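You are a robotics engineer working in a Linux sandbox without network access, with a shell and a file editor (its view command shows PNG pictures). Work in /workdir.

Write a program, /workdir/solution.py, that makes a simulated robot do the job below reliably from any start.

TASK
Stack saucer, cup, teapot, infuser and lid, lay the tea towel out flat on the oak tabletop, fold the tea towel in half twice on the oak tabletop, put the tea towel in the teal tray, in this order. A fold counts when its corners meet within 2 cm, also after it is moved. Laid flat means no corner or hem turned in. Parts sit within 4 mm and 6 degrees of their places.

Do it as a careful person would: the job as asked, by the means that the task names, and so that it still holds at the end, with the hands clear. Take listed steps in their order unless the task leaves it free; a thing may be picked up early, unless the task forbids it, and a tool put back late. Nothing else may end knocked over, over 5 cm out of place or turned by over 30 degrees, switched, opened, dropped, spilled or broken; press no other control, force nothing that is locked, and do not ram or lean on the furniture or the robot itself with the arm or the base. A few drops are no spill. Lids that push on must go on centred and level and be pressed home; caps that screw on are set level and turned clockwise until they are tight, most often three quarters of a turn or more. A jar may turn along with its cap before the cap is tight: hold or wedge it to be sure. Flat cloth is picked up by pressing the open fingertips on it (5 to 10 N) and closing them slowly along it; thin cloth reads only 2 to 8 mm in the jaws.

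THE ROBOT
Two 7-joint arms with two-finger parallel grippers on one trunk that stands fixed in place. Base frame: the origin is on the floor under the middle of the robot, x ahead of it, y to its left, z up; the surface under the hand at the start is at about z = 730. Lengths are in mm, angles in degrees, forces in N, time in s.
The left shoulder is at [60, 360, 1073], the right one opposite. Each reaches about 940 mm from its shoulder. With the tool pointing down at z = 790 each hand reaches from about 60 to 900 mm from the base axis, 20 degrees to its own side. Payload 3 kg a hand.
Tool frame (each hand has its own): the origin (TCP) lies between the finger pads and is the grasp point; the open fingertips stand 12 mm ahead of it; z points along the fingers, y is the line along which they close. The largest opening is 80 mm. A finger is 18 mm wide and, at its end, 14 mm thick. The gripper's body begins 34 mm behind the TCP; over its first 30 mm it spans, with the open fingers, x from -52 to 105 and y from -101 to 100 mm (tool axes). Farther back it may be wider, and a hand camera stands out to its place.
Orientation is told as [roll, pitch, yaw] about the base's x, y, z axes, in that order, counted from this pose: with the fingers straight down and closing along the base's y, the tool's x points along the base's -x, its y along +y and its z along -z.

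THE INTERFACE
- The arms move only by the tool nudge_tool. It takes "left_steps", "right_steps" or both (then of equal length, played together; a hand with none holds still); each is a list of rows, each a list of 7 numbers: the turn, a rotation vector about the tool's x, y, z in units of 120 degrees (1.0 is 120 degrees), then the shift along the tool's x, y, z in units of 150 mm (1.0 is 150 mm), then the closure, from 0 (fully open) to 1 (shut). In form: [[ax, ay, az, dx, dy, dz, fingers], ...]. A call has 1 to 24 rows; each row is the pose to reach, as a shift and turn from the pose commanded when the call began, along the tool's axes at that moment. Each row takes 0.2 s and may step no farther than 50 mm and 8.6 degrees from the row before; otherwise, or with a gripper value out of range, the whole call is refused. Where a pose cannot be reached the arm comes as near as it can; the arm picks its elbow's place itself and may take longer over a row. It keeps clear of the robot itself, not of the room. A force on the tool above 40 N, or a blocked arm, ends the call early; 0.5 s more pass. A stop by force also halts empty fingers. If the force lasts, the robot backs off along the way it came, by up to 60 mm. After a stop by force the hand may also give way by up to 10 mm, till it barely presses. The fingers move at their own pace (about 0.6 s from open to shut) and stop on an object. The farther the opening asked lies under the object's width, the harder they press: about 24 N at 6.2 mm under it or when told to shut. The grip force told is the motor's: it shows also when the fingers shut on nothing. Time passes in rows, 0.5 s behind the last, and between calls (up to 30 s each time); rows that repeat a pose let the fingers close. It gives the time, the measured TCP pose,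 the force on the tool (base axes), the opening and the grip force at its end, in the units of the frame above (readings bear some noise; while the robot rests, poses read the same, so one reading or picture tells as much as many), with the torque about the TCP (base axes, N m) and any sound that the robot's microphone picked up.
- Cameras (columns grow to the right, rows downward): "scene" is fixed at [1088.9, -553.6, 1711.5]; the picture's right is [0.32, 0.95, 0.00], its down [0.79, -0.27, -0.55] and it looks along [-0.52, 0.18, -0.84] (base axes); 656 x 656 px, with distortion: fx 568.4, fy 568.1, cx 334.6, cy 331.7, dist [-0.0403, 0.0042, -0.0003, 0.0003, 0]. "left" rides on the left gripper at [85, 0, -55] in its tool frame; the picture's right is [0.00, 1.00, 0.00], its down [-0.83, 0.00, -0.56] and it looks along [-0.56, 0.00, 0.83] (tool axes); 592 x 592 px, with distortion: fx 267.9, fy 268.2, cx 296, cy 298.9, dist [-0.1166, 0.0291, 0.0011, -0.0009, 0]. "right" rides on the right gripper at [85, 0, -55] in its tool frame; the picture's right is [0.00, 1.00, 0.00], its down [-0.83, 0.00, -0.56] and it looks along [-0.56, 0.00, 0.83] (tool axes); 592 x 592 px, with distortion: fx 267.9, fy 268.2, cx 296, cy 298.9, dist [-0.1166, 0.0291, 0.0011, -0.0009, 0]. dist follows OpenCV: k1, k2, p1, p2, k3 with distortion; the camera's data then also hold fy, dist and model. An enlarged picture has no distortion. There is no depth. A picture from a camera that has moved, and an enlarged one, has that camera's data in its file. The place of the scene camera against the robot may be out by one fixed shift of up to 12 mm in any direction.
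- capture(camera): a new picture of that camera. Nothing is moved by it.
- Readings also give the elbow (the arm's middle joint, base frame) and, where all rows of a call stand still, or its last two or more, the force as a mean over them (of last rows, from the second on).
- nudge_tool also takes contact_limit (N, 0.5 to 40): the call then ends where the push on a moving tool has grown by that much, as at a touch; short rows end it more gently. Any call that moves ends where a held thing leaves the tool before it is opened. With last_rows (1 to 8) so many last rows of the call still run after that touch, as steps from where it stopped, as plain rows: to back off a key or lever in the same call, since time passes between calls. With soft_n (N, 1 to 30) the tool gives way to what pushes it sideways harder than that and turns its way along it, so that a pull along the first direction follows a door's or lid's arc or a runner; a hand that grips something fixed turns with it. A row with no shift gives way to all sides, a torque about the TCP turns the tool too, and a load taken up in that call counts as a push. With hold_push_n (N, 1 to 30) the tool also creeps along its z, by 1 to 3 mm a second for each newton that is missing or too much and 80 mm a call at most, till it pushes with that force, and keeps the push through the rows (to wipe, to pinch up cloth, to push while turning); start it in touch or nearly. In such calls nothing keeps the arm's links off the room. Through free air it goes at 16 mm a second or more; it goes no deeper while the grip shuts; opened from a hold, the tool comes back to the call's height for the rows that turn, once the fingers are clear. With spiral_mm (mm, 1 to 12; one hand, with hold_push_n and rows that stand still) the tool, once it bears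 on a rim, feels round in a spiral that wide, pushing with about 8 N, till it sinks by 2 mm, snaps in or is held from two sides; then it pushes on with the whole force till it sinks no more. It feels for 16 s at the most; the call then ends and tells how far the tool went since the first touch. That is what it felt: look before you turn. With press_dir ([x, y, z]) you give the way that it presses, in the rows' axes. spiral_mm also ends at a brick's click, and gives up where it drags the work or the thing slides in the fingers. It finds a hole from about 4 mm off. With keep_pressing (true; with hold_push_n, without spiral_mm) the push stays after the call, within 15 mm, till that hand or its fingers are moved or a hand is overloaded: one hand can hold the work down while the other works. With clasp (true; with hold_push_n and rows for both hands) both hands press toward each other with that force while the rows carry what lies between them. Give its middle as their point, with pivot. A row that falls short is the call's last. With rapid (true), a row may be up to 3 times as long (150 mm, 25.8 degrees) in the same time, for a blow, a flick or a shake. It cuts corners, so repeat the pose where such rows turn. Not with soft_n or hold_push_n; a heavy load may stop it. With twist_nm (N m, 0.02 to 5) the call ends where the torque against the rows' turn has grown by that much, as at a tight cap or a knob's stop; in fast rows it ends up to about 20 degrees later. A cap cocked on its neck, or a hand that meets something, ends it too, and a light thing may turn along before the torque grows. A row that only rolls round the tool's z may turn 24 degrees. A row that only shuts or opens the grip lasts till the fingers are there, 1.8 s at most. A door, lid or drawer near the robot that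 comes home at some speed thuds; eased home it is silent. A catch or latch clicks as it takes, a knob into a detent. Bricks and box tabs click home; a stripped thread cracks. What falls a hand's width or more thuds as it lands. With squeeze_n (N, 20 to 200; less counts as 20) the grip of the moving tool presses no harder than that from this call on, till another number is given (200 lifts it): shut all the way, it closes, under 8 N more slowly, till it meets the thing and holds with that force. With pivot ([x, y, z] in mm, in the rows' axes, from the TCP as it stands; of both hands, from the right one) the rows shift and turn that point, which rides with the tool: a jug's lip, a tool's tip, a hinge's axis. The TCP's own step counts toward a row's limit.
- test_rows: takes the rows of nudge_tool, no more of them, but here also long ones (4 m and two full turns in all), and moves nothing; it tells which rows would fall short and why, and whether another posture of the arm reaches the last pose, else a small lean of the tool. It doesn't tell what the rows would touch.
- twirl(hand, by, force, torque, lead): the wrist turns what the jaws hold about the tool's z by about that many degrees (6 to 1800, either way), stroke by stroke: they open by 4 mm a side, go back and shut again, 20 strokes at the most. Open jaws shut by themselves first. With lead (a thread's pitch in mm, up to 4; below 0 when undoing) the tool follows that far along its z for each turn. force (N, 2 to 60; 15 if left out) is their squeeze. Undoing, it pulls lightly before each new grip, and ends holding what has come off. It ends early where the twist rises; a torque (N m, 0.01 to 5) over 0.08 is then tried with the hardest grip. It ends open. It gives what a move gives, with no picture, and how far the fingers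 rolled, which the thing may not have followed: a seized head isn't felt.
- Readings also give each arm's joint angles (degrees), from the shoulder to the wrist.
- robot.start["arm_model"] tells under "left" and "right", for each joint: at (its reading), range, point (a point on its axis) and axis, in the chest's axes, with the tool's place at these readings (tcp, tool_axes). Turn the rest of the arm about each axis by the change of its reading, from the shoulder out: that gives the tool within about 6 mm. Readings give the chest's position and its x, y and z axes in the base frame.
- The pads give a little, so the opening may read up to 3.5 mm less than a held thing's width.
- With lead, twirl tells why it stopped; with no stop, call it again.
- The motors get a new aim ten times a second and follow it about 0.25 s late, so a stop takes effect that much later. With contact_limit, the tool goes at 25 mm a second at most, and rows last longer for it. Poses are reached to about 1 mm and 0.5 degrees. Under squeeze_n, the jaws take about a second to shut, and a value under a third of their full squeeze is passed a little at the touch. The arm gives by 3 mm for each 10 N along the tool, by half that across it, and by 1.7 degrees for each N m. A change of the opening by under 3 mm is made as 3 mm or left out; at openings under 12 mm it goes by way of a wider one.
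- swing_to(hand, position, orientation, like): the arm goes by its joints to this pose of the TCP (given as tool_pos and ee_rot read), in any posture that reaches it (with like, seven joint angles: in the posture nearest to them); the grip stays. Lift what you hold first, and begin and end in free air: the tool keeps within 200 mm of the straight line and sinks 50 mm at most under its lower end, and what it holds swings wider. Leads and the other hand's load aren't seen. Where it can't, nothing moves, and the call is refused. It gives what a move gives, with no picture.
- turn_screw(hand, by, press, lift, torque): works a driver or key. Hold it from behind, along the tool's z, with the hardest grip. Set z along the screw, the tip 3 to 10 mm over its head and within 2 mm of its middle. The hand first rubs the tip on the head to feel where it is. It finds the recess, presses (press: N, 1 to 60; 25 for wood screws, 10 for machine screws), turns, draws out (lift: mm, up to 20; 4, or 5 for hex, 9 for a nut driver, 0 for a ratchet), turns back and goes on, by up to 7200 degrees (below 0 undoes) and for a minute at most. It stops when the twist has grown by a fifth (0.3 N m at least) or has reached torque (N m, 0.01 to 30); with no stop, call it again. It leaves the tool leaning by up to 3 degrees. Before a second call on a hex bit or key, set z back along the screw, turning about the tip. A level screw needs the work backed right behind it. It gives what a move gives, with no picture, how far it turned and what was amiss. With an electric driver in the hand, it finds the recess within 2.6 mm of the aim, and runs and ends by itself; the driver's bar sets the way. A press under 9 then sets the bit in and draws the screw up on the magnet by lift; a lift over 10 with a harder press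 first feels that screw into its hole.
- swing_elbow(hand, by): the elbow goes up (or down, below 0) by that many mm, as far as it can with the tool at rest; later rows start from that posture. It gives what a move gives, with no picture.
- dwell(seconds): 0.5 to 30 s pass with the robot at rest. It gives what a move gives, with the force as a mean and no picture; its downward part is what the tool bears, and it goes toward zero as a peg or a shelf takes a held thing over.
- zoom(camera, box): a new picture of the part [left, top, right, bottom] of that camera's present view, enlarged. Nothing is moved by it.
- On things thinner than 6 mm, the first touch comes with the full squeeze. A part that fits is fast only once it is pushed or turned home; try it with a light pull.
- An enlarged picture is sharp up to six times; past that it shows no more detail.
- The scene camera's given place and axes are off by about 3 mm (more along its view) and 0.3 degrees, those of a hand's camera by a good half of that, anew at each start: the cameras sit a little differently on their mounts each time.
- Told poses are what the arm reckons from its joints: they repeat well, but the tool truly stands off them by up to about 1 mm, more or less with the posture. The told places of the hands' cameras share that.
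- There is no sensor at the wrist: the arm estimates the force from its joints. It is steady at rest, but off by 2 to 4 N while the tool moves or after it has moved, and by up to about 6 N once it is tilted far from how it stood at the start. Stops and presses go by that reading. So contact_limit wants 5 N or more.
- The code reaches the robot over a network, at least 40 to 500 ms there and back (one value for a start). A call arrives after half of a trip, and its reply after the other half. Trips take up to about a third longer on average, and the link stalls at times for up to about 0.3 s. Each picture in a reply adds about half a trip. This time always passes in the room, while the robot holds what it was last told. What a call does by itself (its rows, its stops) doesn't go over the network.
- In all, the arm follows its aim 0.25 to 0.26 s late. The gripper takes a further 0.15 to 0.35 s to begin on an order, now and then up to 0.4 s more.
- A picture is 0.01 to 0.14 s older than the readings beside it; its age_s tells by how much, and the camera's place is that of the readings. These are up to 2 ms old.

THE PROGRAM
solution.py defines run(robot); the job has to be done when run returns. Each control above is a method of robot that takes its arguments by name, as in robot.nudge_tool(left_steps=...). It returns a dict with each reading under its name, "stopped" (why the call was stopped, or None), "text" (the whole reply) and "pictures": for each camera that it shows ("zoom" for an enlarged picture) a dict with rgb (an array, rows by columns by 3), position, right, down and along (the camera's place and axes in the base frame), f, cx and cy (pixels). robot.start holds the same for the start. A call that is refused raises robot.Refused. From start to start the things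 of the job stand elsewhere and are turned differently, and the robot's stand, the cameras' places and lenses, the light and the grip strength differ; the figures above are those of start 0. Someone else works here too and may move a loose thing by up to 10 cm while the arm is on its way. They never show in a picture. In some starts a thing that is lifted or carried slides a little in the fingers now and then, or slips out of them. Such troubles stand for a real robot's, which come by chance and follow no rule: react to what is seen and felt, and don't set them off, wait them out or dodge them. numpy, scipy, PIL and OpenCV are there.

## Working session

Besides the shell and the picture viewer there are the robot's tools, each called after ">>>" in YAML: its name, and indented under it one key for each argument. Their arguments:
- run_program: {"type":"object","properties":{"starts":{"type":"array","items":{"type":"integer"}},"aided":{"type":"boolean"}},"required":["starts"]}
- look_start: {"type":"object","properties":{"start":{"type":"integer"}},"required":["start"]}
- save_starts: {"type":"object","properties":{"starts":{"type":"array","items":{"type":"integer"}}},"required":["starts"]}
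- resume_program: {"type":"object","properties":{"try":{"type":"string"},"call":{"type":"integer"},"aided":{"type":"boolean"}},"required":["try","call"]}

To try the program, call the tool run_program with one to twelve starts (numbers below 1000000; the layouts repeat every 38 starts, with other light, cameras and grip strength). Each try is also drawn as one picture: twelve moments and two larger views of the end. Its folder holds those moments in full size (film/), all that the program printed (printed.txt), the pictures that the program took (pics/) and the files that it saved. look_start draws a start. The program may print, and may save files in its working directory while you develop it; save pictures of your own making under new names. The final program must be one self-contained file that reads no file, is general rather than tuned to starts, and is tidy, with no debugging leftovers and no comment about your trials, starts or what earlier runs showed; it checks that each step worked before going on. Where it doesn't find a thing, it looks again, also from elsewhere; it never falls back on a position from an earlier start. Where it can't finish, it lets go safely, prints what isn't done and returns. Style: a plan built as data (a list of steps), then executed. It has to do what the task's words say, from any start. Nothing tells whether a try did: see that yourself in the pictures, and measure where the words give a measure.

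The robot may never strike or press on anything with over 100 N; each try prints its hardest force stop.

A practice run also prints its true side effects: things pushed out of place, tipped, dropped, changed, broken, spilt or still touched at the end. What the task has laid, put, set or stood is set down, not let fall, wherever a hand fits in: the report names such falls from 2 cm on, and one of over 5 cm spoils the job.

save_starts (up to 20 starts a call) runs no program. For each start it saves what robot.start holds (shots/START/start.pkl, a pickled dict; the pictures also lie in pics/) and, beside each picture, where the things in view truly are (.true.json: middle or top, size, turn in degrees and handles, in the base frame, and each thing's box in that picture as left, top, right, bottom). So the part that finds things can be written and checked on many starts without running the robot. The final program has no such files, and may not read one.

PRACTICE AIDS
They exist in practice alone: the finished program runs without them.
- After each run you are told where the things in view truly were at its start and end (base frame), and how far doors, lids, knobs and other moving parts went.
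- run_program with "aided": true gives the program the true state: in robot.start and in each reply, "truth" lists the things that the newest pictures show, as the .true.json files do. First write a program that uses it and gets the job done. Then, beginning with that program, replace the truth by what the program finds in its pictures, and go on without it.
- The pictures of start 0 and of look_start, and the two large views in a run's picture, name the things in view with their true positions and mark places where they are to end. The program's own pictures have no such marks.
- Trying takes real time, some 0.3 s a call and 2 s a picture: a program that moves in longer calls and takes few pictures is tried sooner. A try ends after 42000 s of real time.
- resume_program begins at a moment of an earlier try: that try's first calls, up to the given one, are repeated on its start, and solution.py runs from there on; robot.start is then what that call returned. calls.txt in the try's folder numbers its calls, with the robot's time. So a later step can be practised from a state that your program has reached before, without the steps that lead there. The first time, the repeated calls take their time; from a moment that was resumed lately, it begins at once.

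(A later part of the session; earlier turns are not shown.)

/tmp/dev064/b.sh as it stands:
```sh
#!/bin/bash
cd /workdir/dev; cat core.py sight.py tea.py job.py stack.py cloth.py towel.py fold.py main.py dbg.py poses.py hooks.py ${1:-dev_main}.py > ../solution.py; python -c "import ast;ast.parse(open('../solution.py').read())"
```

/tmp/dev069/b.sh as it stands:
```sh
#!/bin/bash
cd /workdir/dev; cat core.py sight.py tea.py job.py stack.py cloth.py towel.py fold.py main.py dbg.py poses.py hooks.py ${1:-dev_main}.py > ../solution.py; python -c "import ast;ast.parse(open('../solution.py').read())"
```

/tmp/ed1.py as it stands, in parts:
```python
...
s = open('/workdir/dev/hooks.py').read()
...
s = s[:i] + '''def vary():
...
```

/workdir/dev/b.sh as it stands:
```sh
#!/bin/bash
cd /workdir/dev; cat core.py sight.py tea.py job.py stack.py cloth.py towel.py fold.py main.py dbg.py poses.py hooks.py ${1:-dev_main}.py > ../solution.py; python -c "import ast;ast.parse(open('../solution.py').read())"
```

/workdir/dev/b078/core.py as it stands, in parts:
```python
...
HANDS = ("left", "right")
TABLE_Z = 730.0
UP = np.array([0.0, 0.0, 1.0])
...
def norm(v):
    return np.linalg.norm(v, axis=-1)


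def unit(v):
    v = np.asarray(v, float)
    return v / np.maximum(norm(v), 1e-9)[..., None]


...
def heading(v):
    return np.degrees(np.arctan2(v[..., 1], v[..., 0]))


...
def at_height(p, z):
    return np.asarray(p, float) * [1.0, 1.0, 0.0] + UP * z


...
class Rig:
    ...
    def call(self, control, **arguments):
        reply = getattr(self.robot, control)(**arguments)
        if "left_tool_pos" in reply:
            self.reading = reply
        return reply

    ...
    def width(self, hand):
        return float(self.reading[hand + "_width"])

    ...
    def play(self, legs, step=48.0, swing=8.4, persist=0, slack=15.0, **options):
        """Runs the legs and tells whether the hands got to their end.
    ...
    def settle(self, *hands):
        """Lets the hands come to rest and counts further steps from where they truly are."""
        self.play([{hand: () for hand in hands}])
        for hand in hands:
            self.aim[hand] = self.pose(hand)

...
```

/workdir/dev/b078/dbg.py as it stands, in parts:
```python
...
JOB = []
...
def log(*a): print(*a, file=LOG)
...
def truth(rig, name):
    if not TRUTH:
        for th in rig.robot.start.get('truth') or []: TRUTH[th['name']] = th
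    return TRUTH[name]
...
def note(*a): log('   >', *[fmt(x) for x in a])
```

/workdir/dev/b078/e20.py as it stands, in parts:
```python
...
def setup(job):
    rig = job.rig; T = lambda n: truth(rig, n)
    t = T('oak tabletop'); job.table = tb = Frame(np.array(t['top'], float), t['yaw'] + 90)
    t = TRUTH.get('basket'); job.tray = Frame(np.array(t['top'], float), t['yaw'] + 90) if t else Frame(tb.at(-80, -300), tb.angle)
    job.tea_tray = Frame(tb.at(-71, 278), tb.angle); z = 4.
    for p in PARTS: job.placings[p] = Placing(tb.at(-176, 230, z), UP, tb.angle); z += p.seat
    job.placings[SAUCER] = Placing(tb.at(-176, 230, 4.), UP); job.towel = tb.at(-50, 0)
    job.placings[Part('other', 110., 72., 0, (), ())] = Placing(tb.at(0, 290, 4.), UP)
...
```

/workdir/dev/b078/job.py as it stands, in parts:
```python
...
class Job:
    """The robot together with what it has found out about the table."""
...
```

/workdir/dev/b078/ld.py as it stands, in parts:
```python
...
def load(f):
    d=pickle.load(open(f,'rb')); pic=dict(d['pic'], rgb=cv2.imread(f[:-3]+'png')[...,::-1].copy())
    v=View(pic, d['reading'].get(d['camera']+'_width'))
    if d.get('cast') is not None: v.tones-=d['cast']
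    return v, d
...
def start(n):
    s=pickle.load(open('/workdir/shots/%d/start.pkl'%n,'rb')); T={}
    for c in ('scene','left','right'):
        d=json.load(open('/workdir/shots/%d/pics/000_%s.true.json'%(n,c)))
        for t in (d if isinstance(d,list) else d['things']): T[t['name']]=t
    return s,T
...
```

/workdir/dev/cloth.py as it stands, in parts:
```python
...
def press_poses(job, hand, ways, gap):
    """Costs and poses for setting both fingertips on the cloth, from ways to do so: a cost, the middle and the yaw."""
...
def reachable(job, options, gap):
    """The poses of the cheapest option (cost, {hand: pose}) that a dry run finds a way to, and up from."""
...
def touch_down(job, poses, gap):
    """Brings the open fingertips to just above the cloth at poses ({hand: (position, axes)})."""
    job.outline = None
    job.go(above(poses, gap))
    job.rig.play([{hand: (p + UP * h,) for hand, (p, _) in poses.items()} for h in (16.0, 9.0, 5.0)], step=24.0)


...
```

```bash
cd /workdir; grep -h "> TRIAL [0-9]" runs/08[6-9]*/log.txt runs/090*/log.txt | sed -E 's/ +/ /g; s/^ > TRIAL //; s/#[0-9]+//; s/bias [-0-9.]+ //' | python3 -c "
import sys,re
rows=[]
for l in sys.stdin:
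    m=re.match(r'(\d+) (\w) in (\d+) push (\d+) lean (-?\d+) du (-?\d+)',l)
    st=re.findall(r'(\w+) O ?(-?\d+) ?(-?\d+) I ?(-?\d+) ?(-?\d+)(?: w([\d.]+))?',l)
    d={s[0]:[int(x) for x in s[1:5]]+[s[5]] for s in st}
    f=lambda k:((d[k][3]-d[k][2])-(d[k][1]-d[k][0]))/2
    rows.append((m[2],int(m[3]),int(m[4]),int(m[1]),int(m[5]),f('pre'),f('gath'),f('shut'),f('lift'),d['lift'][4],(d['pre'][1]-d['pre'][0]-d['gath'][1]+d['gath'][0])/2))
for r in sorted(rows): print('%s in%d p%d n%d l%d pre%.0f g%.0f s%.0f L%.0f w%s O%.0f'%r)
"
```

```text
a in15 p9 n0 l0 pre2 g4 s9 L20 w7.6 O37
a in15 p9 n3 l0 pre2 g2 s6 L8 w4.0 O33
a in24 p5 n2 l0 pre-2 g-1 s5 L6 w4.4 O34
a in24 p9 n4 l0 pre2 g7 s8 L15 w8.6 O35
a in44 p9 n1 l0 pre3 g9 s18 L20 w3.0 O34
a in44 p15 n1 l0 pre0 g6 s15 L16 w2.9 O36
b in15 p5 n2 l0 pre-4 g-3 s-3 L-2 w5.1 O40
b in15 p5 n5 l0 pre2 g12 s12 L16 w4.6 O42
b in15 p9 n0 l0 pre1 g16 s16 L18 w3.8 O42
b in15 p15 n0 l0 pre2 g2 s2 L2 w5.1 O44
b in15 p15 n4 l0 pre0 g6 s6 L8 w8.1 O36
b in24 p5 n1 l0 pre-2 g-2 s-2 L-3 w5.1 O41
b in24 p9 n3 l0 pre2 g8 s8 L28 w12.5 O34
c in15 p15 n4 l0 pre3 g4 s8 L10 w4.3 O34
c in24 p9 n0 l0 pre3 g8 s21 L18 w3.7 O34
c in24 p9 n2 l0 pre1 g5 s8 L13 w3.8 O32
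c in33 p5 n2 l0 pre2 g9 s14 L22 w3.4 O32
c in44 p5 n4 l0 pre2 g6 s8 L39 w11.3 O34
c in44 p15 n2 l0 pre2 g6 s8 L9 w8.6 O34
d in15 p5 n1 l0 pre2 g10 s10 L12 w3.6 O25
d in24 p5 n1 l0 pre-2 g14 s14 L42 w2.3 O22
d in24 p5 n1 l0 pre-1 g2 s2 L0 w3.0 O23
d in24 p15 n0 l0 pre1 g2 s2 L1 w5.1 O24
d in24 p15 n0 l0 pre1 g14 s14 L31 w2.2 O25
d in24 p15 n1 l0 pre-1 g2 s2 L16 w2.7 O24
d in24 p15 n3 l0 pre3 g4 s4 L6 w3.4 O26
d in33 p15 n1 l0 pre2 g6 s6 L8 w3.1 O29
e in15 p9 n0 l0 pre2 g16 s16 L20 w2.6 O40
e in15 p9 n1 l0 pre0 g4 s4 L22 w12.1 O29
e in15 p9 n2 l0 pre2 g8 s8 L8 w4.2 O31
e in24 p5 n0 l0 pre0 g4 s4 L4 w4.1 O44
e in24 p5 n2 l0 pre2 g14 s14 L14 w5.0 O48
e in24 p9 n3 l0 pre-6 g-1 s-1 L18 w13.2 O26
e in33 p9 n2 l0 pre2 g7 s7 L7 w3.1 O30
e in33 p15 n0 l0 pre1 g18 s18 L35 w2.5 O28
e in33 p15 n2 l0 pre3 g11 s11 L12 w3.6 O39
e in44 p9 n3 l0 pre-2 g6 s6 L8 w4.7 O33
e in44 p15 n5 l0 pre2 g6 s6 L11 w2.6 O33
g in2216 p9 n3 l12 pre2 g2 s2 L2 w0.0 O4
g in2614 p9 n4 l30 pre2 g2 s2 L2 w0.0 O4
g in2616 p9 n0 l0 pre1 g1 s1 L1 w0.0 O6
g in2616 p15 n1 l0 pre2 g1 s1 L1 w0.0 O6
g in3016 p9 n2 l12 pre2 g2 s2 L2 w0.0 O4
g in3416 p9 n5 l0 pre2 g4 s4 L4 w0.0 O20
```

```bash
cd /workdir; cat > dev/e55.py <<'EOF'

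import json
PAR = {}
def params():
    f = '/workdir/dev/queue.json'; q = json.load(open(f))
    if q: PAR.update(q[0]); json.dump(q[1:], open(f, 'w'))
def geo(job):
    t = truth(job.rig, 'tea towel'); C = np.array(t['own_corners'], float)
    v = unit(at_height(C[1] + C[2] - C[0] - C[3], 0.0)); u = np.cross(v, UP); u *= np.sign(u @ (np.array(t['centre']) - C.mean(0)))
    return C, u, v
ORDER = [0, 1, 3, 2]
def peek(job, way): pass
def close_pressed(job, hand, push, narrow, rate, dither, drift):
    rig = job.rig; p, axes = rig.aim[hand]; gap = rig.gap[hand]; n = max(int(abs(gap - narrow) / rate), 1); x = unit(at_height(axes[:, 0], 0.0))
    legs = [{hand: (), 'rows': 5}] + [{hand: (p + x * dither * (-1) ** i * (i < n) + drift * i / n, None, gap + (narrow - gap) * i / n)} for i in range(1, n + 1)]
    rig.play(legs, persist=2, hold_push_n=push, press_dir=[float(a) for a in -axes[2]])
def trial(job, n, gap=52, push=9, inset=16, lean=0, rate=4, dither=0, drift=0, bias=0.0, roll=0.0):
    rig = job.rig
    C, u, v = geo(job); mid = at_height(C.mean(0), TABLE_Z)
    def state():
        L = (np.array(truth(rig, 'tea towel')['own_corners'], float)[ORDER] - mid) @ v
        return ((L[3] - L[2]) - (L[1] - L[0])) / 2
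    U = (C[ORDER] - mid) @ u; V = (C[ORDER] - mid) @ v
    pre = 'span %d %d off %d %d du %d' % (V[1] - V[0], V[3] - V[2], V[0] - V[2], V[1] - V[3], U[:2].mean() - U[2:].mean())
    if min(V[1] - V[0], V[3] - V[2]) < 250 or np.ptp(U) > 25 or max(abs(V[0] - V[2]), abs(V[1] - V[3])) > 14: note('TRIAL spoiled', pre); return False
    point = mid + u * (max(U[:2].mean(), U[2:].mean()) + inset) + v * bias
    options = [(cost + 20.0 * (poses[hand][1][:, 0] @ u > 0) + 8.0 * abs(np.degrees(np.arcsin(poses[hand][1][:, 2] @ u)) - lean) + 100.0 * (hand != LAST[0]), poses) for hand in HANDS for cost, poses in press_poses(job, hand, [(0.0, point, heading(u))], gap)]
    poses = min(options, key=lambda x: x[0])[1] if LAST[0] else reachable(job, options, gap); (hand, (p0, axes)), = poses.items(); s = [state()]
    if LAST[0]: rig.play([{hand: (p0 + UP * 16.0, axes, gap)}, {hand: (p0 + UP * 9.0,)}, {hand: (p0 + UP * 5.0,)}], step=24.0)
    else: touch_down(job, poses, gap)
    LAST[0] = hand
    close_pressed(job, hand, push, 0.01, rate, dither, -u * drift); s.append(state())
    rig.gap[hand] = 0.0; rig.settle(hand); w = rig.width(hand); p1 = rig.aim[hand][0]
    lifted = 2.9 < w < 7.0 and PAR.get('lift', 1)
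    if lifted: rig.play([{hand: (p1 + UP * 40.0,), 'rows': 4}, {hand: (), 'rows': 1}], persist=2)
    s.append(state())
    log('   > TRIAL %d gap%d p%d in%d lean%d rate%d dith%d drift%d bias%d | %s | pre %.0f g %.0f L %.0f w %.1f %.1f' % (n, gap, push, inset, np.degrees(np.arcsin(axes[:, 2] @ u)) + 0.01, rate, dither, drift, bias, pre, *s, w, rig.width(hand)))
    if lifted: rig.play([{hand: (p1 + UP * 4.0,)}], step=15.0, persist=2)
    rig.play([{hand: (None, None, 12.0)}])
    close_pressed(job, hand, 9.0, 80.0, 7.0, 0.0, u * drift); rig.play([{hand: (rig.aim[hand][0] + UP * 25.0,)}], persist=2)
    return True
LAST = [None]
def run(robot):
    try:
        job = Job(robot); JOB.append(job); setup(job); rig = job.rig; params()
        robot.start['pictures'].update({h: rig.call('capture', camera=h)['pictures'][h] for h in HANDS})
        rig.call('capture', camera='scene')
        C = np.array(truth(rig, 'tea towel')['own_corners'], float)
        ORDER[:] = [0, 1, 3, 2] if C[:2, 2].sum() > C[2:, 2].sum() else [3, 2, 0, 1]
        for n, t in enumerate(PAR['trials']):
            if not trial(job, n, **t): break
    except Exception:
        import traceback; log(traceback.format_exc())
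EOF
bash dev/b.sh e55
python3 - <<'EOF'
import json
b=[0,4,-4,2,-2,5,-5,1]
q=[dict(trials=[dict(gap=52,bias=x,inset=16+(i%3)*3) for i,x in enumerate(b)]),
   dict(trials=[dict(gap=52,bias=x,inset=16+(i%3)*3,dither=5) for i,x in enumerate(b)]),
   dict(trials=[dict(gap=52,bias=x,inset=16+(i%3)*3,rate=17) for i,x in enumerate(b)])]
json.dump(q,open('/workdir/dev/queue.json','w'))
EOF
```

```text
(no output)
```

>>> resume_program:
  try: "088_start652"
  call: 153
  aided: true

```text
start 652: the program ran to its end; ended at 415 s after 61 calls; force stops 0; side effects: none; picture: runs/093_start652/film.png
truly, at the start (base frame, mm): blue-rimmed saucer middle [434.0, 172.0, 741.0], turned -89.0 degrees; wide teacup middle [569.0, 175.0, 759.0], turned 91.0 degrees; little teapot middle [655.0, 253.0, 770.0], turned -89.0 degrees; tea infuser middle [501.0, 297.0, 758.0], turned -89.0 degrees; teapot lid middle [414.0, 295.0, 748.0], turned -89.0 degrees; tea towel middle [521.0, -57.0, 752.0], its own corners [[472.0, -55.0, 740.0], [448.0, -132.0, 733.0], [526.0, -87.0, 789.0], [573.0, 68.0, 731.0]], 25% lying open; oak tabletop top [611.0, -50.0, 730.0], turned -90.0 degrees; basket top [524.0, -345.0, 734.0], turned -85.0 degrees; teal tray middle [524.0, -345.0, 747.0], turned -85.0 degrees; wooden tea tray middle [538.0, 223.0, 737.0], turned -89.0 degrees; cover board middle [790.0, -288.0, 607.0], turned -90.0 degrees
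truly, at the end (base frame, mm): blue-rimmed saucer middle [434.0, 172.0, 741.0], turned -89.0 degrees; wide teacup middle [569.0, 175.0, 759.0], turned 91.0 degrees; little teapot middle [655.0, 253.0, 770.0], turned -89.0 degrees; tea infuser middle [501.0, 297.0, 758.0], turned -89.0 degrees; teapot lid middle [414.0, 295.0, 748.0], turned -89.0 degrees; tea towel middle [533.0, -67.0, 732.0], its own corners [[430.0, -196.0, 733.0], [448.0, 77.0, 732.0], [449.0, 77.0, 731.0], [431.0, -197.0, 731.0]], 51% lying open; oak tabletop top [611.0, -50.0, 730.0], turned -90.0 degrees; basket top [524.0, -345.0, 734.0], turned -85.0 degrees; teal tray middle [524.0, -345.0, 747.0], turned -85.0 degrees; wooden tea tray middle [538.0, 223.0, 737.0], turned -89.0 degrees; cover board middle [790.0, -288.0, 607.0], turned -90.0 degrees; lever board middle [790.0, 188.0, 604.0], turned -90.0 degrees
```

>>> resume_program:
  try: "088_start652"
  call: 153
  aided: true

```text
start 652: the program ran to its end; ended at 379 s after 63 calls; force stops 0; side effects: none; picture: runs/094_start652/film.png
truly, at the start (base frame, mm): blue-rimmed saucer middle [434.0, 172.0, 741.0], turned -89.0 degrees; wide teacup middle [569.0, 175.0, 759.0], turned 91.0 degrees; little teapot middle [655.0, 253.0, 770.0], turned -89.0 degrees; tea infuser middle [501.0, 297.0, 758.0], turned -89.0 degrees; teapot lid middle [414.0, 295.0, 748.0], turned -89.0 degrees; tea towel middle [521.0, -57.0, 752.0], its own corners [[472.0, -55.0, 740.0], [448.0, -132.0, 733.0], [526.0, -87.0, 789.0], [573.0, 68.0, 731.0]], 25% lying open; oak tabletop top [611.0, -50.0, 730.0], turned -90.0 degrees; basket top [524.0, -345.0, 734.0], turned -85.0 degrees; teal tray middle [524.0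, -345.0, 747.0], turned -85.0 degrees; wooden tea tray middle [538.0, 223.0, 737.0], turned -89.0 degrees; cover board middle [790.0, -288.0, 607.0], turned -90.0 degrees
truly, at the end (base frame, mm): blue-rimmed saucer middle [434.0, 172.0, 741.0], turned -89.0 degrees; wide teacup middle [569.0, 175.0, 759.0], turned 91.0 degrees; little teapot middle [655.0, 253.0, 770.0], turned -89.0 degrees; tea infuser middle [501.0, 297.0, 758.0], turned -89.0 degrees; teapot lid middle [414.0, 295.0, 748.0], turned -89.0 degrees; tea towel middle [516.0, -76.0, 732.0], its own corners [[396.0, -184.0, 733.0], [447.0, 74.0, 732.0], [450.0, 76.0, 731.0], [403.0, -193.0, 731.0]], 51% lying open; oak tabletop top [611.0, -50.0, 730.0], turned -90.0 degrees; basket top [524.0, -345.0, 734.0], turned -85.0 degrees; teal tray middle [524.0, -345.0, 747.0], turned -85.0 degrees; wooden tea tray middle [538.0, 223.0, 737.0], turned -89.0 degrees; cover board middle [790.0, -288.0, 607.0], turned -90.0 degrees
```

>>> resume_program:
  try: "088_start652"
  call: 153
  aided: true

```text
start 652: the program ran to its end; ended at 390 s after 63 calls; force stops 0; side effects: none; picture: runs/095_start652/film.png
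truly, at the start (base frame, mm): blue-rimmed saucer middle [434.0, 172.0, 741.0], turned -89.0 degrees; wide teacup middle [569.0, 175.0, 759.0], turned 91.0 degrees; little teapot middle [655.0, 253.0, 770.0], turned -89.0 degrees; tea infuser middle [501.0, 297.0, 758.0], turned -89.0 degrees; teapot lid middle [414.0, 295.0, 748.0], turned -89.0 degrees; tea towel middle [521.0, -57.0, 752.0], its own corners [[472.0, -55.0, 740.0], [448.0, -132.0, 733.0], [526.0, -87.0, 789.0], [573.0, 68.0, 731.0]], 25% lying open; oak tabletop top [611.0, -50.0, 730.0], turned -90.0 degrees; basket top [524.0, -345.0, 734.0], turned -85.0 degrees; teal tray middle [524.0, -345.0, 747.0], turned -85.0 degrees; wooden tea tray middle [538.0, 223.0, 737.0], turned -89.0 degrees; cover board middle [790.0, -288.0, 607.0], turned -90.0 degrees
truly, at the end (base frame, mm): blue-rimmed saucer middle [434.0, 172.0, 741.0], turned -89.0 degrees; wide teacup middle [569.0, 175.0, 759.0], turned 91.0 degrees; little teapot middle [655.0, 253.0, 770.0], turned -89.0 degrees; tea infuser middle [501.0, 297.0, 758.0], turned -89.0 degrees; teapot lid middle [414.0, 295.0, 748.0], turned -89.0 degrees; tea towel middle [523.0, -73.0, 732.0], its own corners [[411.0, -192.0, 732.0], [445.0, 73.0, 731.0], [447.0, 74.0, 731.0], [416.0, -196.0, 731.0]], 51% lying open; oak tabletop top [611.0, -50.0, 730.0], turned -90.0 degrees; basket top [524.0, -345.0, 734.0], turned -85.0 degrees; teal tray middle [524.0, -345.0, 747.0], turned -85.0 degrees; wooden tea tray middle [538.0, 223.0, 737.0], turned -89.0 degrees; cover board middle [790.0, -288.0, 607.0], turned -90.0 degrees
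```

```bash
cd /workdir; for r in 093 094 095; do echo $r; grep -h -A8 "Traceback" runs/${r}*/log.txt; grep -h "> TRIAL" runs/${r}*/log.txt | cut -c12-; done
```

```text
093
0 gap52 p9 in16 lean0 rate4 dith0 drift0 bias0 | span 274 275 off 2 0 du -3 | pre 1 g 2 L 2 w 4.4 4.4
1 gap52 p9 in19 lean0 rate4 dith0 drift0 bias4 | span 271 273 off 1 0 du -3 | pre 1 g 2 L 2 w 4.4 4.4
2 gap52 p9 in22 lean0 rate4 dith0 drift0 bias-4 | span 270 273 off 2 0 du -2 | pre 2 g 1 L 1 w 6.6 6.6
3 gap52 p9 in16 lean0 rate4 dith0 drift0 bias2 | span 271 273 off 0 -1 du -1 | pre 1 g 2 L 2 w 7.7 7.7
4 gap52 p9 in19 lean0 rate4 dith0 drift0 bias-2 | span 271 274 off 1 -1 du -1 | pre 2 g 1 L 1 w 7.5 7.5
5 gap52 p9 in22 lean0 rate4 dith0 drift0 bias5 | span 272 274 off 1 0 du -2 | pre 1 g 2 L 1 w 4.6 4.6
6 gap52 p9 in16 lean0 rate4 dith0 drift0 bias-5 | span 272 272 off 0 0 du -1 | pre 0 g 2 L 2 w 7.3 7.3
7 gap52 p9 in19 lean0 rate4 dith0 drift0 bias1 | span 271 271 off 0 0 du 0 | pre 0 g 1 L 1 w 7.5 7.5
094
0 gap52 p9 in16 lean0 rate4 dith5 drift0 bias0 | span 274 275 off 2 0 du -3 | pre 1 g 2 L 2 w 5.1 4.8
1 gap52 p9 in19 lean0 rate4 dith5 drift0 bias4 | span 269 273 off 1 -1 du -2 | pre 2 g 2 L 2 w 6.6 6.6
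2 gap52 p9 in22 lean0 rate4 dith5 drift0 bias-4 | span 270 273 off 1 -1 du -2 | pre 2 g 2 L 2 w 7.3 7.3
3 gap52 p9 in16 lean0 rate4 dith5 drift0 bias2 | span 273 275 off 1 0 du -2 | pre 1 g 2 L 2 w 6.8 6.8
4 gap52 p9 in19 lean0 rate4 dith5 drift0 bias-2 | span 270 271 off 0 0 du -2 | pre 1 g 5 L 5 w 7.9 7.9
5 gap52 p9 in22 lean0 rate4 dith5 drift0 bias5 | span 265 274 off 7 -1 du -4 | pre 4 g 4 L 4 w 5.1 4.8
6 gap52 p9 in16 lean0 rate4 dith5 drift0 bias-5 | span 267 273 off 3 -2 du -3 | pre 3 g 6 L 6 w 7.3 7.3
7 gap52 p9 in19 lean0 rate4 dith5 drift0 bias1 | span 265 276 off 7 -2 du -4 | pre 5 g 6 L 10 w 4.4 4.2
095
0 gap52 p9 in16 lean0 rate17 dith0 drift0 bias0 | span 274 275 off 2 0 du -3 | pre 1 g 2 L 2 w 4.4 4.2
1 gap52 p9 in19 lean0 rate17 dith0 drift0 bias4 | span 271 274 off 1 0 du -2 | pre 1 g 2 L 2 w 4.4 4.2
2 gap52 p9 in22 lean0 rate17 dith0 drift0 bias-4 | span 271 273 off 1 0 du -2 | pre 1 g 1 L 1 w 7.7 7.7
3 gap52 p9 in16 lean0 rate17 dith0 drift0 bias2 | span 272 273 off 1 0 du -2 | pre 1 g 2 L 2 w 4.2 4.2
4 gap52 p9 in19 lean0 rate17 dith0 drift0 bias-2 | span 271 272 off 0 0 du -2 | pre 1 g 1 L 1 w 7.0 7.0
5 gap52 p9 in22 lean0 rate17 dith0 drift0 bias5 | span 271 272 off 0 0 du -1 | pre 1 g 1 L 1 w 5.9 5.9
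6 gap52 p9 in16 lean0 rate17 dith0 drift0 bias-5 | span 271 272 off 0 0 du -1 | pre 1 g 2 L 2 w 7.7 7.7
7 gap52 p9 in19 lean0 rate17 dith0 drift0 bias1 | span 265 274 off 7 -1 du -4 | pre 4 g 4 L 4 w 4.2 4.2
```

```bash
cd /workdir; for d in runs/086*; do echo $d | cut -c14-; grep -h "> TRIAL [0-9]" $d/log.txt | sed -E 's/ +/ /g; s/^ > TRIAL //; s/#[0-9]+//' | python3 -c "
import sys,re
for l in sys.stdin:
    m=re.match(r'(\d+) (\w) in (\d+) push (\d+) bias ([-\d.]+) lean (-?\d+) du (-?\d+)',l)
    st=re.findall(r'(\w+) O ?(-?\d+) ?(-?\d+) I ?(-?\d+) ?(-?\d+)(?: w([\d.]+))?',l)
    d={s[0]:[int(x) for x in s[1:5]]+[s[5]] for s in st}
    f=lambda k:((d[k][3]-d[k][2])-(d[k][1]-d[k][0]))/2
    p=d['pre'];g=d['gath']
    print('  n%s %s in%s p%s du%s off%d,%d span%d slip %d,%d L%.0f w%s'%(m[1],m[2],m[3],m[4],m[7],p[0]-p[2],p[1]-p[3],p[3]-p[2],(g[0]-g[2])-(p[0]-p[2]),-(g[1]-g[3])+(p[1]-p[3]),f('lift')-f('pre'),d['lift'][4]))
"; done
```

```text
t649
  n0 a in15 p9 du-1 off-1,-4 span277 slip 0,6 L18 w7.6
  n1 d in24 p5 du-4 off-21,-18 span268 slip 15,17 L43 w2.3
  n2 c in33 p5 du-21 off12,7 span272 slip 8,5 L19 w3.4
t652
  n0 e in15 p9 du0 off3,0 span278 slip 0,30 L19 w2.6
  n1 a in44 p15 du1 off-9,-9 span273 slip 5,7 L16 w2.9
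  n2 e in15 p9 du-0 off-7,-11 span277 slip 1,10 L6 w4.2
  n3 a in15 p9 du-2 off-3,-7 span275 slip 0,1 L6 w4.0
  n4 b in15 p15 du1 off-1,-2 span273 slip 1,10 L8 w8.1
  n5 e in44 p15 du0 off-2,-6 span276 slip 0,8 L9 w2.6
t653
  n0 c in24 p9 du3 off10,4 span277 slip 8,1 L16 w3.7
  n1 e in15 p9 du-2 off10,10 span274 slip 5,3 L22 w12.1
  n2 e in33 p15 du-12 off2,-4 span279 slip 4,12 L10 w3.6
t655
  n0 b in15 p9 du-1 off-1,-3 span276 slip 13,16 L18 w3.8
  n1 a in44 p9 du-5 off6,0 span277 slip 7,5 L17 w3.0
  n2 c in24 p9 du-5 off19,17 span276 slip 4,4 L12 w3.8
  n3 b in24 p9 du-7 off8,4 span274 slip 9,2 L26 w12.5
t658
  n0 e in24 p5 du2 off0,0 span276 slip 9,-1 L4 w4.1
  n1 b in24 p5 du5 off-3,1 span269 slip 0,-1 L-1 w5.1
  n2 b in15 p5 du5 off-5,3 span267 slip 2,0 L2 w5.1
  n3 e in24 p9 du5 off-12,-1 span262 slip 4,5 L24 w13.2
  n4 a in24 p9 du-6 off6,2 span276 slip 6,4 L13 w8.6
  n5 b in15 p5 du-11 off-6,-9 span276 slip 11,9 L15 w4.6
t661
  n0 d in24 p15 du-1 off4,2 span277 slip 0,3 L0 w5.1
  n1 d in24 p5 du1 off-1,1 span274 slip -1,6 L1 w3.0
  n2 a in24 p5 du1 off-6,-1 span270 slip 0,3 L8 w4.4
t662
t665
  n0 e in33 p15 du-0 off1,-1 span278 slip 16,18 L34 w2.5
  n1 d in33 p15 du-12 off-2,-6 span278 slip 5,3 L6 w3.1
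  n2 e in33 p9 du-10 off2,-2 span278 slip 2,8 L5 w3.1
t667
  n0 d in24 p15 du-0 off4,2 span275 slip 11,15 L30 w2.2
  n1 d in15 p5 du-11 off0,-4 span276 slip 5,10 L10 w3.6
  n2 e in24 p5 du-10 off3,0 span275 slip 14,10 L13 w5.0
  n3 d in24 p15 du-13 off7,1 span276 slip 1,2 L2 w3.4
  n4 c in44 p5 du-12 off6,2 span276 slip 6,3 L37 w11.3
t670
  n0 b in15 p15 du1 off2,-1 span277 slip 1,0 L0 w5.1
  n1 d in24 p15 du2 off0,2 span271 slip 2,3 L17 w2.7
  n2 c in44 p15 du-4 off-2,-7 span278 slip 3,5 L6 w8.6
  n3 e in44 p9 du-0 off-1,3 span269 slip 3,14 L10 w4.7
  n4 c in15 p15 du-3 off0,-6 span279 slip 2,0 L6 w4.3
t674
t681
```

```bash
cd /workdir; python3 - <<'EOF'
import re,glob,ast,numpy as np
for f in sorted(glob.glob('runs/07[2-9]*/log.txt')+glob.glob('runs/08[0-2]*/log.txt')):
    L=open(f).read().split('\n'); st=None; out=[]
    for i,l in enumerate(L):
        if '> STEP' in l: st='again' in l; out and print(f[5:17],' '.join(out)); out=[]
        m=re.search(r'> (ends|gathered|pinch|fold) .*?TRUE(\[\[.*?\]\])',l)
        if m and (st or st is None):
            C=np.array(ast.literal_eval(m[2]),float)
            top=[0,1,3,2] if C[:2,2].sum()>C[2:,2].sum() else [3,2,0,1]
            if m[1]=='ends': order=top
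            if m[1]=='fold': out.append('SPREAD%d'%max(np.linalg.norm(a-b) for a in C for b in C)); continue
            try: C=C[order]
            except: continue
            v=C[1]+C[3]-C[0]-C[2]; v[2]=0; v/=np.linalg.norm(v); V=C@v
            w=re.findall(r'\(([\d.]+) [\d.]+\)',l) if m[1]=='pinch' else ''
            out.append('%s(%d,%d;%d)%s'%(m[1][0],V[0]-V[2],V[3]-V[1],V[1]-V[0],'w'+'/'.join(w) if w else ''))
    out and print(f[5:17],' '.join(out))
EOF
```

```text
072_start608 e(-1,3;274) g(-1,3;240) p(-1,3;240)w3.70/3.20 SPREAD13
072_start608 e(-7,4;274) g(-5,3;241) p(-4,15;220)w2.60/3.60 e(-5,5;268) g(-6,4;237) p(-3,4;233)w3.20/3.70 SPREAD15
072_start608 e(9,-6;271) g(4,-5;247) p(2,-8;241)w3.10/2.70 e(7,-8;271) g(10,-7;236) p(8,-7;225)w7.80/3.40
072_start609 e(2,-1;274) g(1,-2;241) p(1,-1;237)w4.10/4.60 SPREAD13
072_start609 e(3,-2;275) g(12,6;245) p(18,13;240)w2.20/2.50 e(14,6;257) g(7,2;231) p(7,8;239)w2.40/2.50 e(4,4;265) g(2,4;235) p(2,3;234)w3.40/4.10 SPREAD12
072_start609 e(2,1;273) g(7,7;250) p(16,15;241)w2.10/2.40 e(7,4;265) g(5,4;251) p(7,13;241)w3.60/2.20 e(4,4;267) g(4,3;251) p(8,11;241)w2.20/2.40
072_start610 e(-19,4;277) g(-12,5;252) p(-3,11;240)w2.10/2.40 e(-9,6;265) g(-9,6;249) p(-6,11;242)w5.20/2.40 e(-11,6;269) g(-9,5;254) p(-3,12;242)w4.20/2.40
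072_start610 e(3,-2;274) g(8,6;252) p(12,16;241)w2.40/2.40 e(-6,-8;275) g(-5,-3;251) p(-9,-9;260)w2.10/2.40 e(8,7;258) g(4,2;234) p(8,4;241)w2.40/2.40
072_start610 e(-7,6;276) g(-6,7;242) p(-2,11;233)w3.80/3.10 SPREAD23
072_start611 e(1,0;274) g(1,1;239) p(2,2;236)w6.50/6.70 SPREAD15
072_start611 e(7,-6;275) g(6,-4;239) p(7,0;235)w3.80/3.10 SPREAD20
072_start613 e(0,1;272)
072_start613 e(-5,12;269) g(-7,12;234) p(-6,15;228)w2.50/13.60
072_start615 e(-1,4;272) g(-1,4;240) p(-1,1;233)w3.40/3.40 SPREAD23
072_start615 e(5,-4;274) g(12,4;240) p(16,6;238)w3.70/2.20 e(11,2;263) g(15,-2;236) p(18,1;238)w3.40/1.90 e(14,-2;264) g(11,-4;232) p(16,-6;230)w3.80/12.00 SPREAD114
072_start617 e(6,-3;271) g(7,-2;237) p(10,-1;229)w3.40/3.80 SPREAD29
072_start617 e(12,-7;269) g(10,-7;236) p(18,-1;217)w3.60/3.10 SPREAD41
072_start617 e(11,-10;274) g(11,-7;239) p(22,-1;219)w3.40/3.10 SPREAD44
072_start620 e(-2,3;274) g(0,3;247) p(7,6;239)w2.50/2.20 e(5,1;266) g(2,-1;236) p(2,0;232)w7.20/2.50 e(2,0;270) g(0,2;235) p(0,3;234)w2.50/4.50
072_start620 e(7,-10;278) g(12,-5;241) p(11,-2;231)w3.80/3.00 SPREAD18
072_start623 e(3,1;264) g(4,2;242) p(9,10;233)w2.20/3.30 e(4,2;268) g(4,5;244) p(10,13;233)w2.20/3.70 e(4,1;268) g(4,1;238) p(5,7;240)w2.20/3.30
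072_start623 e(0,-1;272) g(10,1;244) p(17,5;236)w2.20/6.30 e(10,0;265) g(7,-1;247) p(11,5;238)w2.20/3.30 e(6,5;262) g(2,3;235) p(7,8;238)w2.20/3.30
072_start623 e(2,-1;272) g(7,5;238) p(9,9;242)w3.70/2.20 e(6,0;269) g(5,0;237) p(17,0;219)w3.30/4.40 SPREAD30
072_start634 e(-4,8;274) g(-3,8;239) p(-2,8;236)w3.40/3.30 SPREAD15
072_start634 e(16,-11;274) g(14,-12;241) p(22,0;218)w3.00/2.50 e(19,4;237) g(21,4;206) p(33,13;186)w7.80/3.60 SPREAD54
072_start634 e(7,0;269) g(13,4;235) p(21,13;232)w4.20/2.20 e(6,6;262) g(6,4;230) p(5,3;231)w5.00/4.30 SPREAD18
072_start640 e(2,-4;274) g(3,-4;240) p(1,0;239)w4.50/3.40 SPREAD18
072_start640 e(-5,8;272) g(-6,9;235) p(-4,6;237)w3.80/3.40 SPREAD16
072_start640 e(-4,4;273) g(6,10;246) p(12,11;239)w2.30/4.00 e(2,5;267) g(1,4;235) p(2,4;217)w5.20/4.30 SPREAD18
073_start620 g(1,-3;275) p(2,-3;274)w4.00 g(0,-4;236) p(2,-14;234)w6.50 SPREAD14
074_start620 g(2,-3;271) p(2,-2;271)w2.20 g(4,-1;236) p(3,-2;238)w7.00 SPREAD17
075_start620 g(2,-2;270) p(3,-2;270)w2.20 g(3,-3;239) p(2,-4;240)w3.50 SPREAD16
076_start620 g(1,-2;273) p(2,-2;275)w2.20 g(1,-3;239) p(0,-10;234)w4.50
077_start620 g(3,-2;269) p(3,0;268)w2.20
078_start620 g(2,-3;274) p(2,-4;275)w5.20 g(2,-4;235) p(1,-3;239)w6.00 p(1,-3;239)w4.80
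079_start620 e(-1,4;273) g(-1,3;272) p(-2,3;275)w2.50 g(-1,4;236) p(-2,15;224)w6.50 SPREAD24
081_start620 e(-1,4;273) g(0,3;271) p(-1,3;271)w6.20 g(-1,4;207) p(0,8;206)w5.00 SPREAD50
082_start620 e(-1,4;273) g(0,4;268) p(0,4;269)w3.80 SPREAD40
```

```bash
cd /workdir; for r in 081 082; do grep -E "> (gathered|pinch|convey|fold|tilt|PACKET|LAYERS)|nudge_tool.*(L\[.*R\[)" runs/${r}_*/log.txt | sed -E 's/\[[-0-9., ]+\] \[[-0-9., ]+\] F\[[-0-9., ]+\]//g; s/ q\[[-0-9,]+\]//g' | cut -c1-190 | tail -16; echo; done; sed -n '/^class Job/,$p' dev/job.py | grep -n "def " 
```

```text
#10 nudge_tool L[21]  w77.0/0 R[21]  w75.8/0 t=514.7 real=3 
#11 nudge_tool L[4]  w77.0/0 R[4]  w75.8/0 t=516.4 real=1 
   > tilt 32.00
   > gathered TRUE[[-155,-166,6],[-163,105,1],[-160,109,1],[-153,-165,1]] 0.45
   > pinch 0.00 ((6.20 5.50)) TRUE[[-153,-167,6],[-156,104,1],[-153,108,1],[-152,-165,1]] 0.45
   > gathered TRUE[[-146,-132,3],[-148,75,2],[-146,80,1],[-146,-130,1]] 0.29
   > pinch 0.00 ((5.00 3.50)) TRUE[[-146,-133,4],[-148,73,2],[-144,82,1],[-144,-132,1]] 0.29
#28 nudge_tool L[5]  w6.2/6 R[5]  w5.0/4 t=558.6 real=6 
   > convey TRUE[[-171,-27,45],[-165,-21,47],[-160,-25,16],[-170,-23,35]] 0.1
#30 nudge_tool L[21]  w6.0/5 R[21]  w5.0/4 t=563.6 real=19 
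#31 nudge_tool L[4]  w6.0/5 R[4]  w4.0/37 t=565.8 real=9 
   > convey TRUE[[-93,-173,1],[-134,-156,3],[-160,-147,1],[-137,-158,1]] 0.24
#32 nudge_tool L[1]  w24.0/0 R[1]  w24.0/0 t=567.7 real=6 
#33 nudge_tool L[6]  w24.0/0 R[6]  w24.0/0 t=569.7 real=6 
   > fold [-57.3, -67.9, 2.0] [-57.7, -63.7, 0.0] 10.41 [147.4, 201.9] [15.6, 12.8, 0.9, 14.5] 10.94 1.04 200.47 TRUE[[-71,-174,1],[-93,-168,3],[-120,-160,1],[-100,-169,1]] 0.27

#9 nudge_tool L[21]  w77.0/0 R[21]  w75.8/0 t=508.5 real=4 
#10 nudge_tool L[4]  w77.0/0 R[4]  w75.8/0 t=510.7 real=1 
   > tilt 32.00
   > gathered TRUE[[-154,-164,6],[-161,104,1],[-157,109,1],[-152,-163,1]] 0.44
   > pinch 0.00 ((3.80 37.00)) TRUE[[-151,-164,5],[-154,105,2],[-151,110,1],[-151,-164,1]] 0.43
#30 nudge_tool L[5]  w3.8/37 R[5]  w2.5/37 t=542.2 real=7 
   > convey TRUE[[-158,-59,23],[-157,-27,34],[-148,-25,4],[-156,-38,8]] 0.12
#32 nudge_tool L[21]  w3.8/37 R[21]  w2.2/37 t=547.2 real=23 
#33 nudge_tool L[4]  w3.8/37 R[4]  w2.2/37 t=548.6 real=7 
   > convey TRUE[[-143,-133,1],[-152,-125,4],[-179,-121,1],[-168,-127,1]] 0.23
#34 nudge_tool L[1]  w23.8/0 R[1]  w24.2/0 t=549.9 real=6 
#35 nudge_tool L[6]  w23.8/0 R[6]  w24.2/0 t=551.7 real=4 
   > fold [-108.6, -33.8, 2.0] [-110.4, -31.7, 0.0] 0.96 [140.7, 196.5] [12.2, 22.6, 9.8, 6.1] 18.06 0.97 193.79 TRUE[[-143,-133,1],[-156,-121,5],[-180,-117,1],[-168,-126,1]] 0.26

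4:    def __init__(self, robot):
12:    def holds(self, hand):
15:    def free_hands(self):
18:    def posts(self, skip=()):
32:    def clearance(self, p, axes, gap, posts):
40:    def pose_cost(self, hand, p, axes, gap, posts):
51:    def turn_cost(self, hand, p, axes):
56:    def way(self, hand, p, axes, gap):
67:    def legs_to(self, goals):
72:    def go(self, goals):
76:    def go_to_best(self, options):
87:    def park(self, *hands):
111:    def back_away(self, hand):
128:    def look(self, target, distance):
138:    def hover(self, target, distance, hands=HANDS, last=None):
149:    def turn_half_round(self, hand):
155:    def capture(self, camera):
166:def see_tray(job):
179:def survey(job):
```

```bash
cd /workdir; grep -H "> STUDY" runs/0[89]*/log.txt | sed -E 's/runs\///; s/\/log.txt: +> STUDY//' | cut -c1-60 | tr '\n' ';'; echo; cat dev/sight.py | sed -n 1,128p
```

```text
081_start620 hem right 45 [726.4, -83.1, 734.0];081_start620 edge right 49 [726.4, -83.1, 734.0];086_start649 edge left 261 [582.2, 4.0, 734.0];086_start649 diag left 265 [582.2, 4.0, 734.0];086_start652 edge left 340 [571.8, -222.1, 734.0];086_start652 diag right 347 [571.8, -222.1, 734.0];086_start653 edge left 418 [641.6, -121.2, 734.0];086_start653 diag right 425 [641.6, -121.2, 734.0];086_start658 edge left 430 [503.9, 98.9, 734.0];086_start658 diag left 434 [503.9, 98.9, 734.0];086_start661 edge left 352 [568.9, -22.5, 734.0];086_start661 diag left 356 [568.9, -22.5, 734.0];086_start665 edge right 262 [581.3, -245.3, 734.0];086_start665 diag right 266 [581.3, -245.3, 734.0];086_start665 edge left 438 [551.8, -231.0, 734.0];086_start665 diag left 442 [551.8, -231.0, 734.0];086_start667 edge left 330 [566.7, -235.1, 734.0];086_start667 diag right 337 [566.7, -235.1, 734.0];086_start670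 edge left 306 [441.1, -122.3, 734.0];086_start670 diag left 310 [441.1, -122.3, 734.0];091_start652 hem right 39 [620.9, -211.0, 734.0];091_start652 edge right 43 [620.9, -211.0, 734.0];


# ---------------------------------------------------------------- table and tray

TABLE_HALF = (286.0, 420.0)
TRAY_HALF = (125.0, 91.0)
TRAY_RIM = 35.0
TRAY_FLOOR = 4.0
TEA_TRAY_HALF = (175.0, 120.0)
TEA_TRAY_RIM = 14.0
OAK = np.array([0.25, 0.38])


class Frame:
    """A level frame on the tabletop: u along its heading, v to the left of that, h up."""

    def __init__(self, centre, angle):
        self.centre, self.angle = at_height(centre, TABLE_Z), float(angle)
        self.u, self.v = bearing(angle), bearing(angle + 90)

    def at(self, u, v, h=0.0):
        u, v, h = (np.asarray(x, float)[..., None] for x in (u, v, h))
        return self.centre + u * self.u + v * self.v + h * UP

    def local(self, points):
        return (np.asarray(points, float) - self.centre) @ np.array([self.u, self.v, UP]).T

    def outside(self, half, points):
        """How far points lie outside a rectangle of these half sizes round the frame's centre."""
        return (np.abs(self.local(points)[..., :2]) - half).max(-1)

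    def grid(self, half_u, half_v, step, h=0.0):
        u, v = (np.arange(-round(half / step), round(half / step) + 1) * step for half in (half_u, half_v))
        return self.at(*np.meshgrid(u, v, indexing="ij"), h)


def tealness(view):
    return ramp(-view.tones[..., 0], 0.2, 0.4) * ramp(view.tones[..., 1], -0.3, -0.15)


def woodness(view):
    return ramp(view.tones[..., 0] + view.tones[..., 1], 0.3, 0.52) * ramp(view.tones[..., 2], 3.6, 4.0)


def brownness(view):
    red, yellow, _ = np.moveaxis(view.tones, -1, 0)
    return ramp(red - 0.6 * yellow, 0.02, 0.1)


def colour_cast(view, table):
    """How far the tones of the tabletop in a picture lie from those of oak in white light."""
    tones, seen = view.sample(view.tones, table.grid(TABLE_HALF[0] - 30.0, 190.0, 8.0))
    tones = tones[seen & (tones[..., 0] > 0.0) & (np.abs(tones[..., 1] - 0.42) < 0.25), :2]
    return np.array([*(np.median(tones, 0) - OAK), 0.0], np.float32) if len(tones) > 200 else None


def pooled(views, images, points):
    """The mean of the images at these points over the views that show them, and how many do."""
    samples = [view.sample(image, points) for view, image in zip(views, images)]
    count = sum(seen.astype(float) for _, seen in samples)
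    return sum(values * seen for values, seen in samples) / np.maximum(count, 1), count


def outline_contrast(views, images, frame, half, band, sides, h=0.0):
    """How much more the images hold just inside these sides of a rectangle than just outside."""
    along, depth = np.linspace(-0.85, 0.85, 40)[:, None], np.linspace(0.1, 1.0, 4)[None] * band
    contrasts = []
    for axis, sign in sides:
        offsets = np.array([half[axis] - depth, half[axis] + depth]) * sign
        places = (offsets, along * half[1]) if axis == 0 else (along * half[0], offsets)
        values, count = pooled(views, images, frame.at(*np.broadcast_arrays(*places), h))
        contrasts.append(np.mean((values[0] - values[1]) * (count.min(0) > 0)))
    return np.array(contrasts)


def fit_rectangle(score, frame, reach):
    """Climbs from a frame to the nearby one with the best score."""
    def moved(x):
        return Frame(frame.at(x[0], x[1]), frame.angle + x[2] / 4)
    simplex = np.vstack([np.zeros(3), np.eye(3) * reach])
    best = optimize.minimize(lambda x: -score(moved(x)), np.zeros(3), method="Nelder-Mead",
                             options=dict(initial_simplex=simplex, xatol=0.2, fatol=1e-3))
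    return moved(best.x)


def best_rectangle(views, images, around, angles, half, band, span, h=0.0):
    """Searches near a point for the rectangle that the images fill and that they end at."""
    step = band / 3
    u, v = (np.abs(np.arange(-round((x + band) / step), round((x + band) / step) + 1)) * step - x for x in half)
    outside = np.maximum(u[:, None], v[None])
    kernel = (np.where(outside > 0, -1.0, np.where(outside > -band, 1.0, 0.05))).astype(np.float32)
    found = []
    for angle in angles:
        points = Frame(around, angle).grid(half[0] + span, half[1] + span, step, h)
        values, count = pooled(views, images, points)
        scores = cv2.filter2D(((values - 0.5) * (count > 0)).astype(np.float32), -1, kernel,
                              borderType=cv2.BORDER_CONSTANT)
        peak = np.unravel_index(np.argmax(scores), scores.shape)
        found.append((scores[peak], Frame(points[peak], angle)))
    return max(found, key=lambda pair: pair[0])[1]


def find_table(views):
    """The tabletop's frame, with u pointing away from the robot; None if its edges don't show."""
    images = [np.maximum(woodness(view), tealness(view)).astype(np.float32) for view in views]
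    frame = best_rectangle(views, images, (600.0, 0.0, 0.0), np.arange(-75.0, 76.0, 3.0), TABLE_HALF, 30.0, 550.0)
    sides = [(0, -1), (1, -1), (1, 1)]
    for band in (25.0, 10.0):
        frame = fit_rectangle(lambda f: outline_contrast(views, images, f, TABLE_HALF, band, sides) @ [2, 1, 1],
                              frame, band / 2)
    near, right, left = outline_contrast(views, images, frame, TABLE_HALF, 25.0, sides)
    return frame if near > 0.3 and max(right, left) > 0.3 else None


def find_tray(views, table, likeness, half, rim):
    """The frame of a tray's rim, with u along its length and away from the robot; None if it doesn't show."""
    images = [likeness(view).astype(np.float32) for view in views]
    points = table.grid(*TABLE_HALF, 8.0, rim / 2)
    amount = ndimage.uniform_filter(pooled(views, images, points)[0], int(half[1] / 4.5), mode="constant")
    if amount.max() < 0.3:
        return None
    middle = points[np.unravel_index(np.argmax(amount), amount.shape)]
    frame = best_rectangle(views, images, middle, table.angle + np.arange(-90.0, 90.0, 5.0), half, 18.0, 110.0, rim)
    sides = [(0, -1), (0, 1), (1, -1), (1, 1)]
    for band in (12.0, 4.0):
        frame = fit_rectangle(lambda f: outline_contrast(views, images, f, half, band, sides, rim).sum(),
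                              frame, band / 2)
    return frame if np.sort(outline_contrast(views, images, frame, half, 12.0, sides, rim))[1] > 0.2 else None
```

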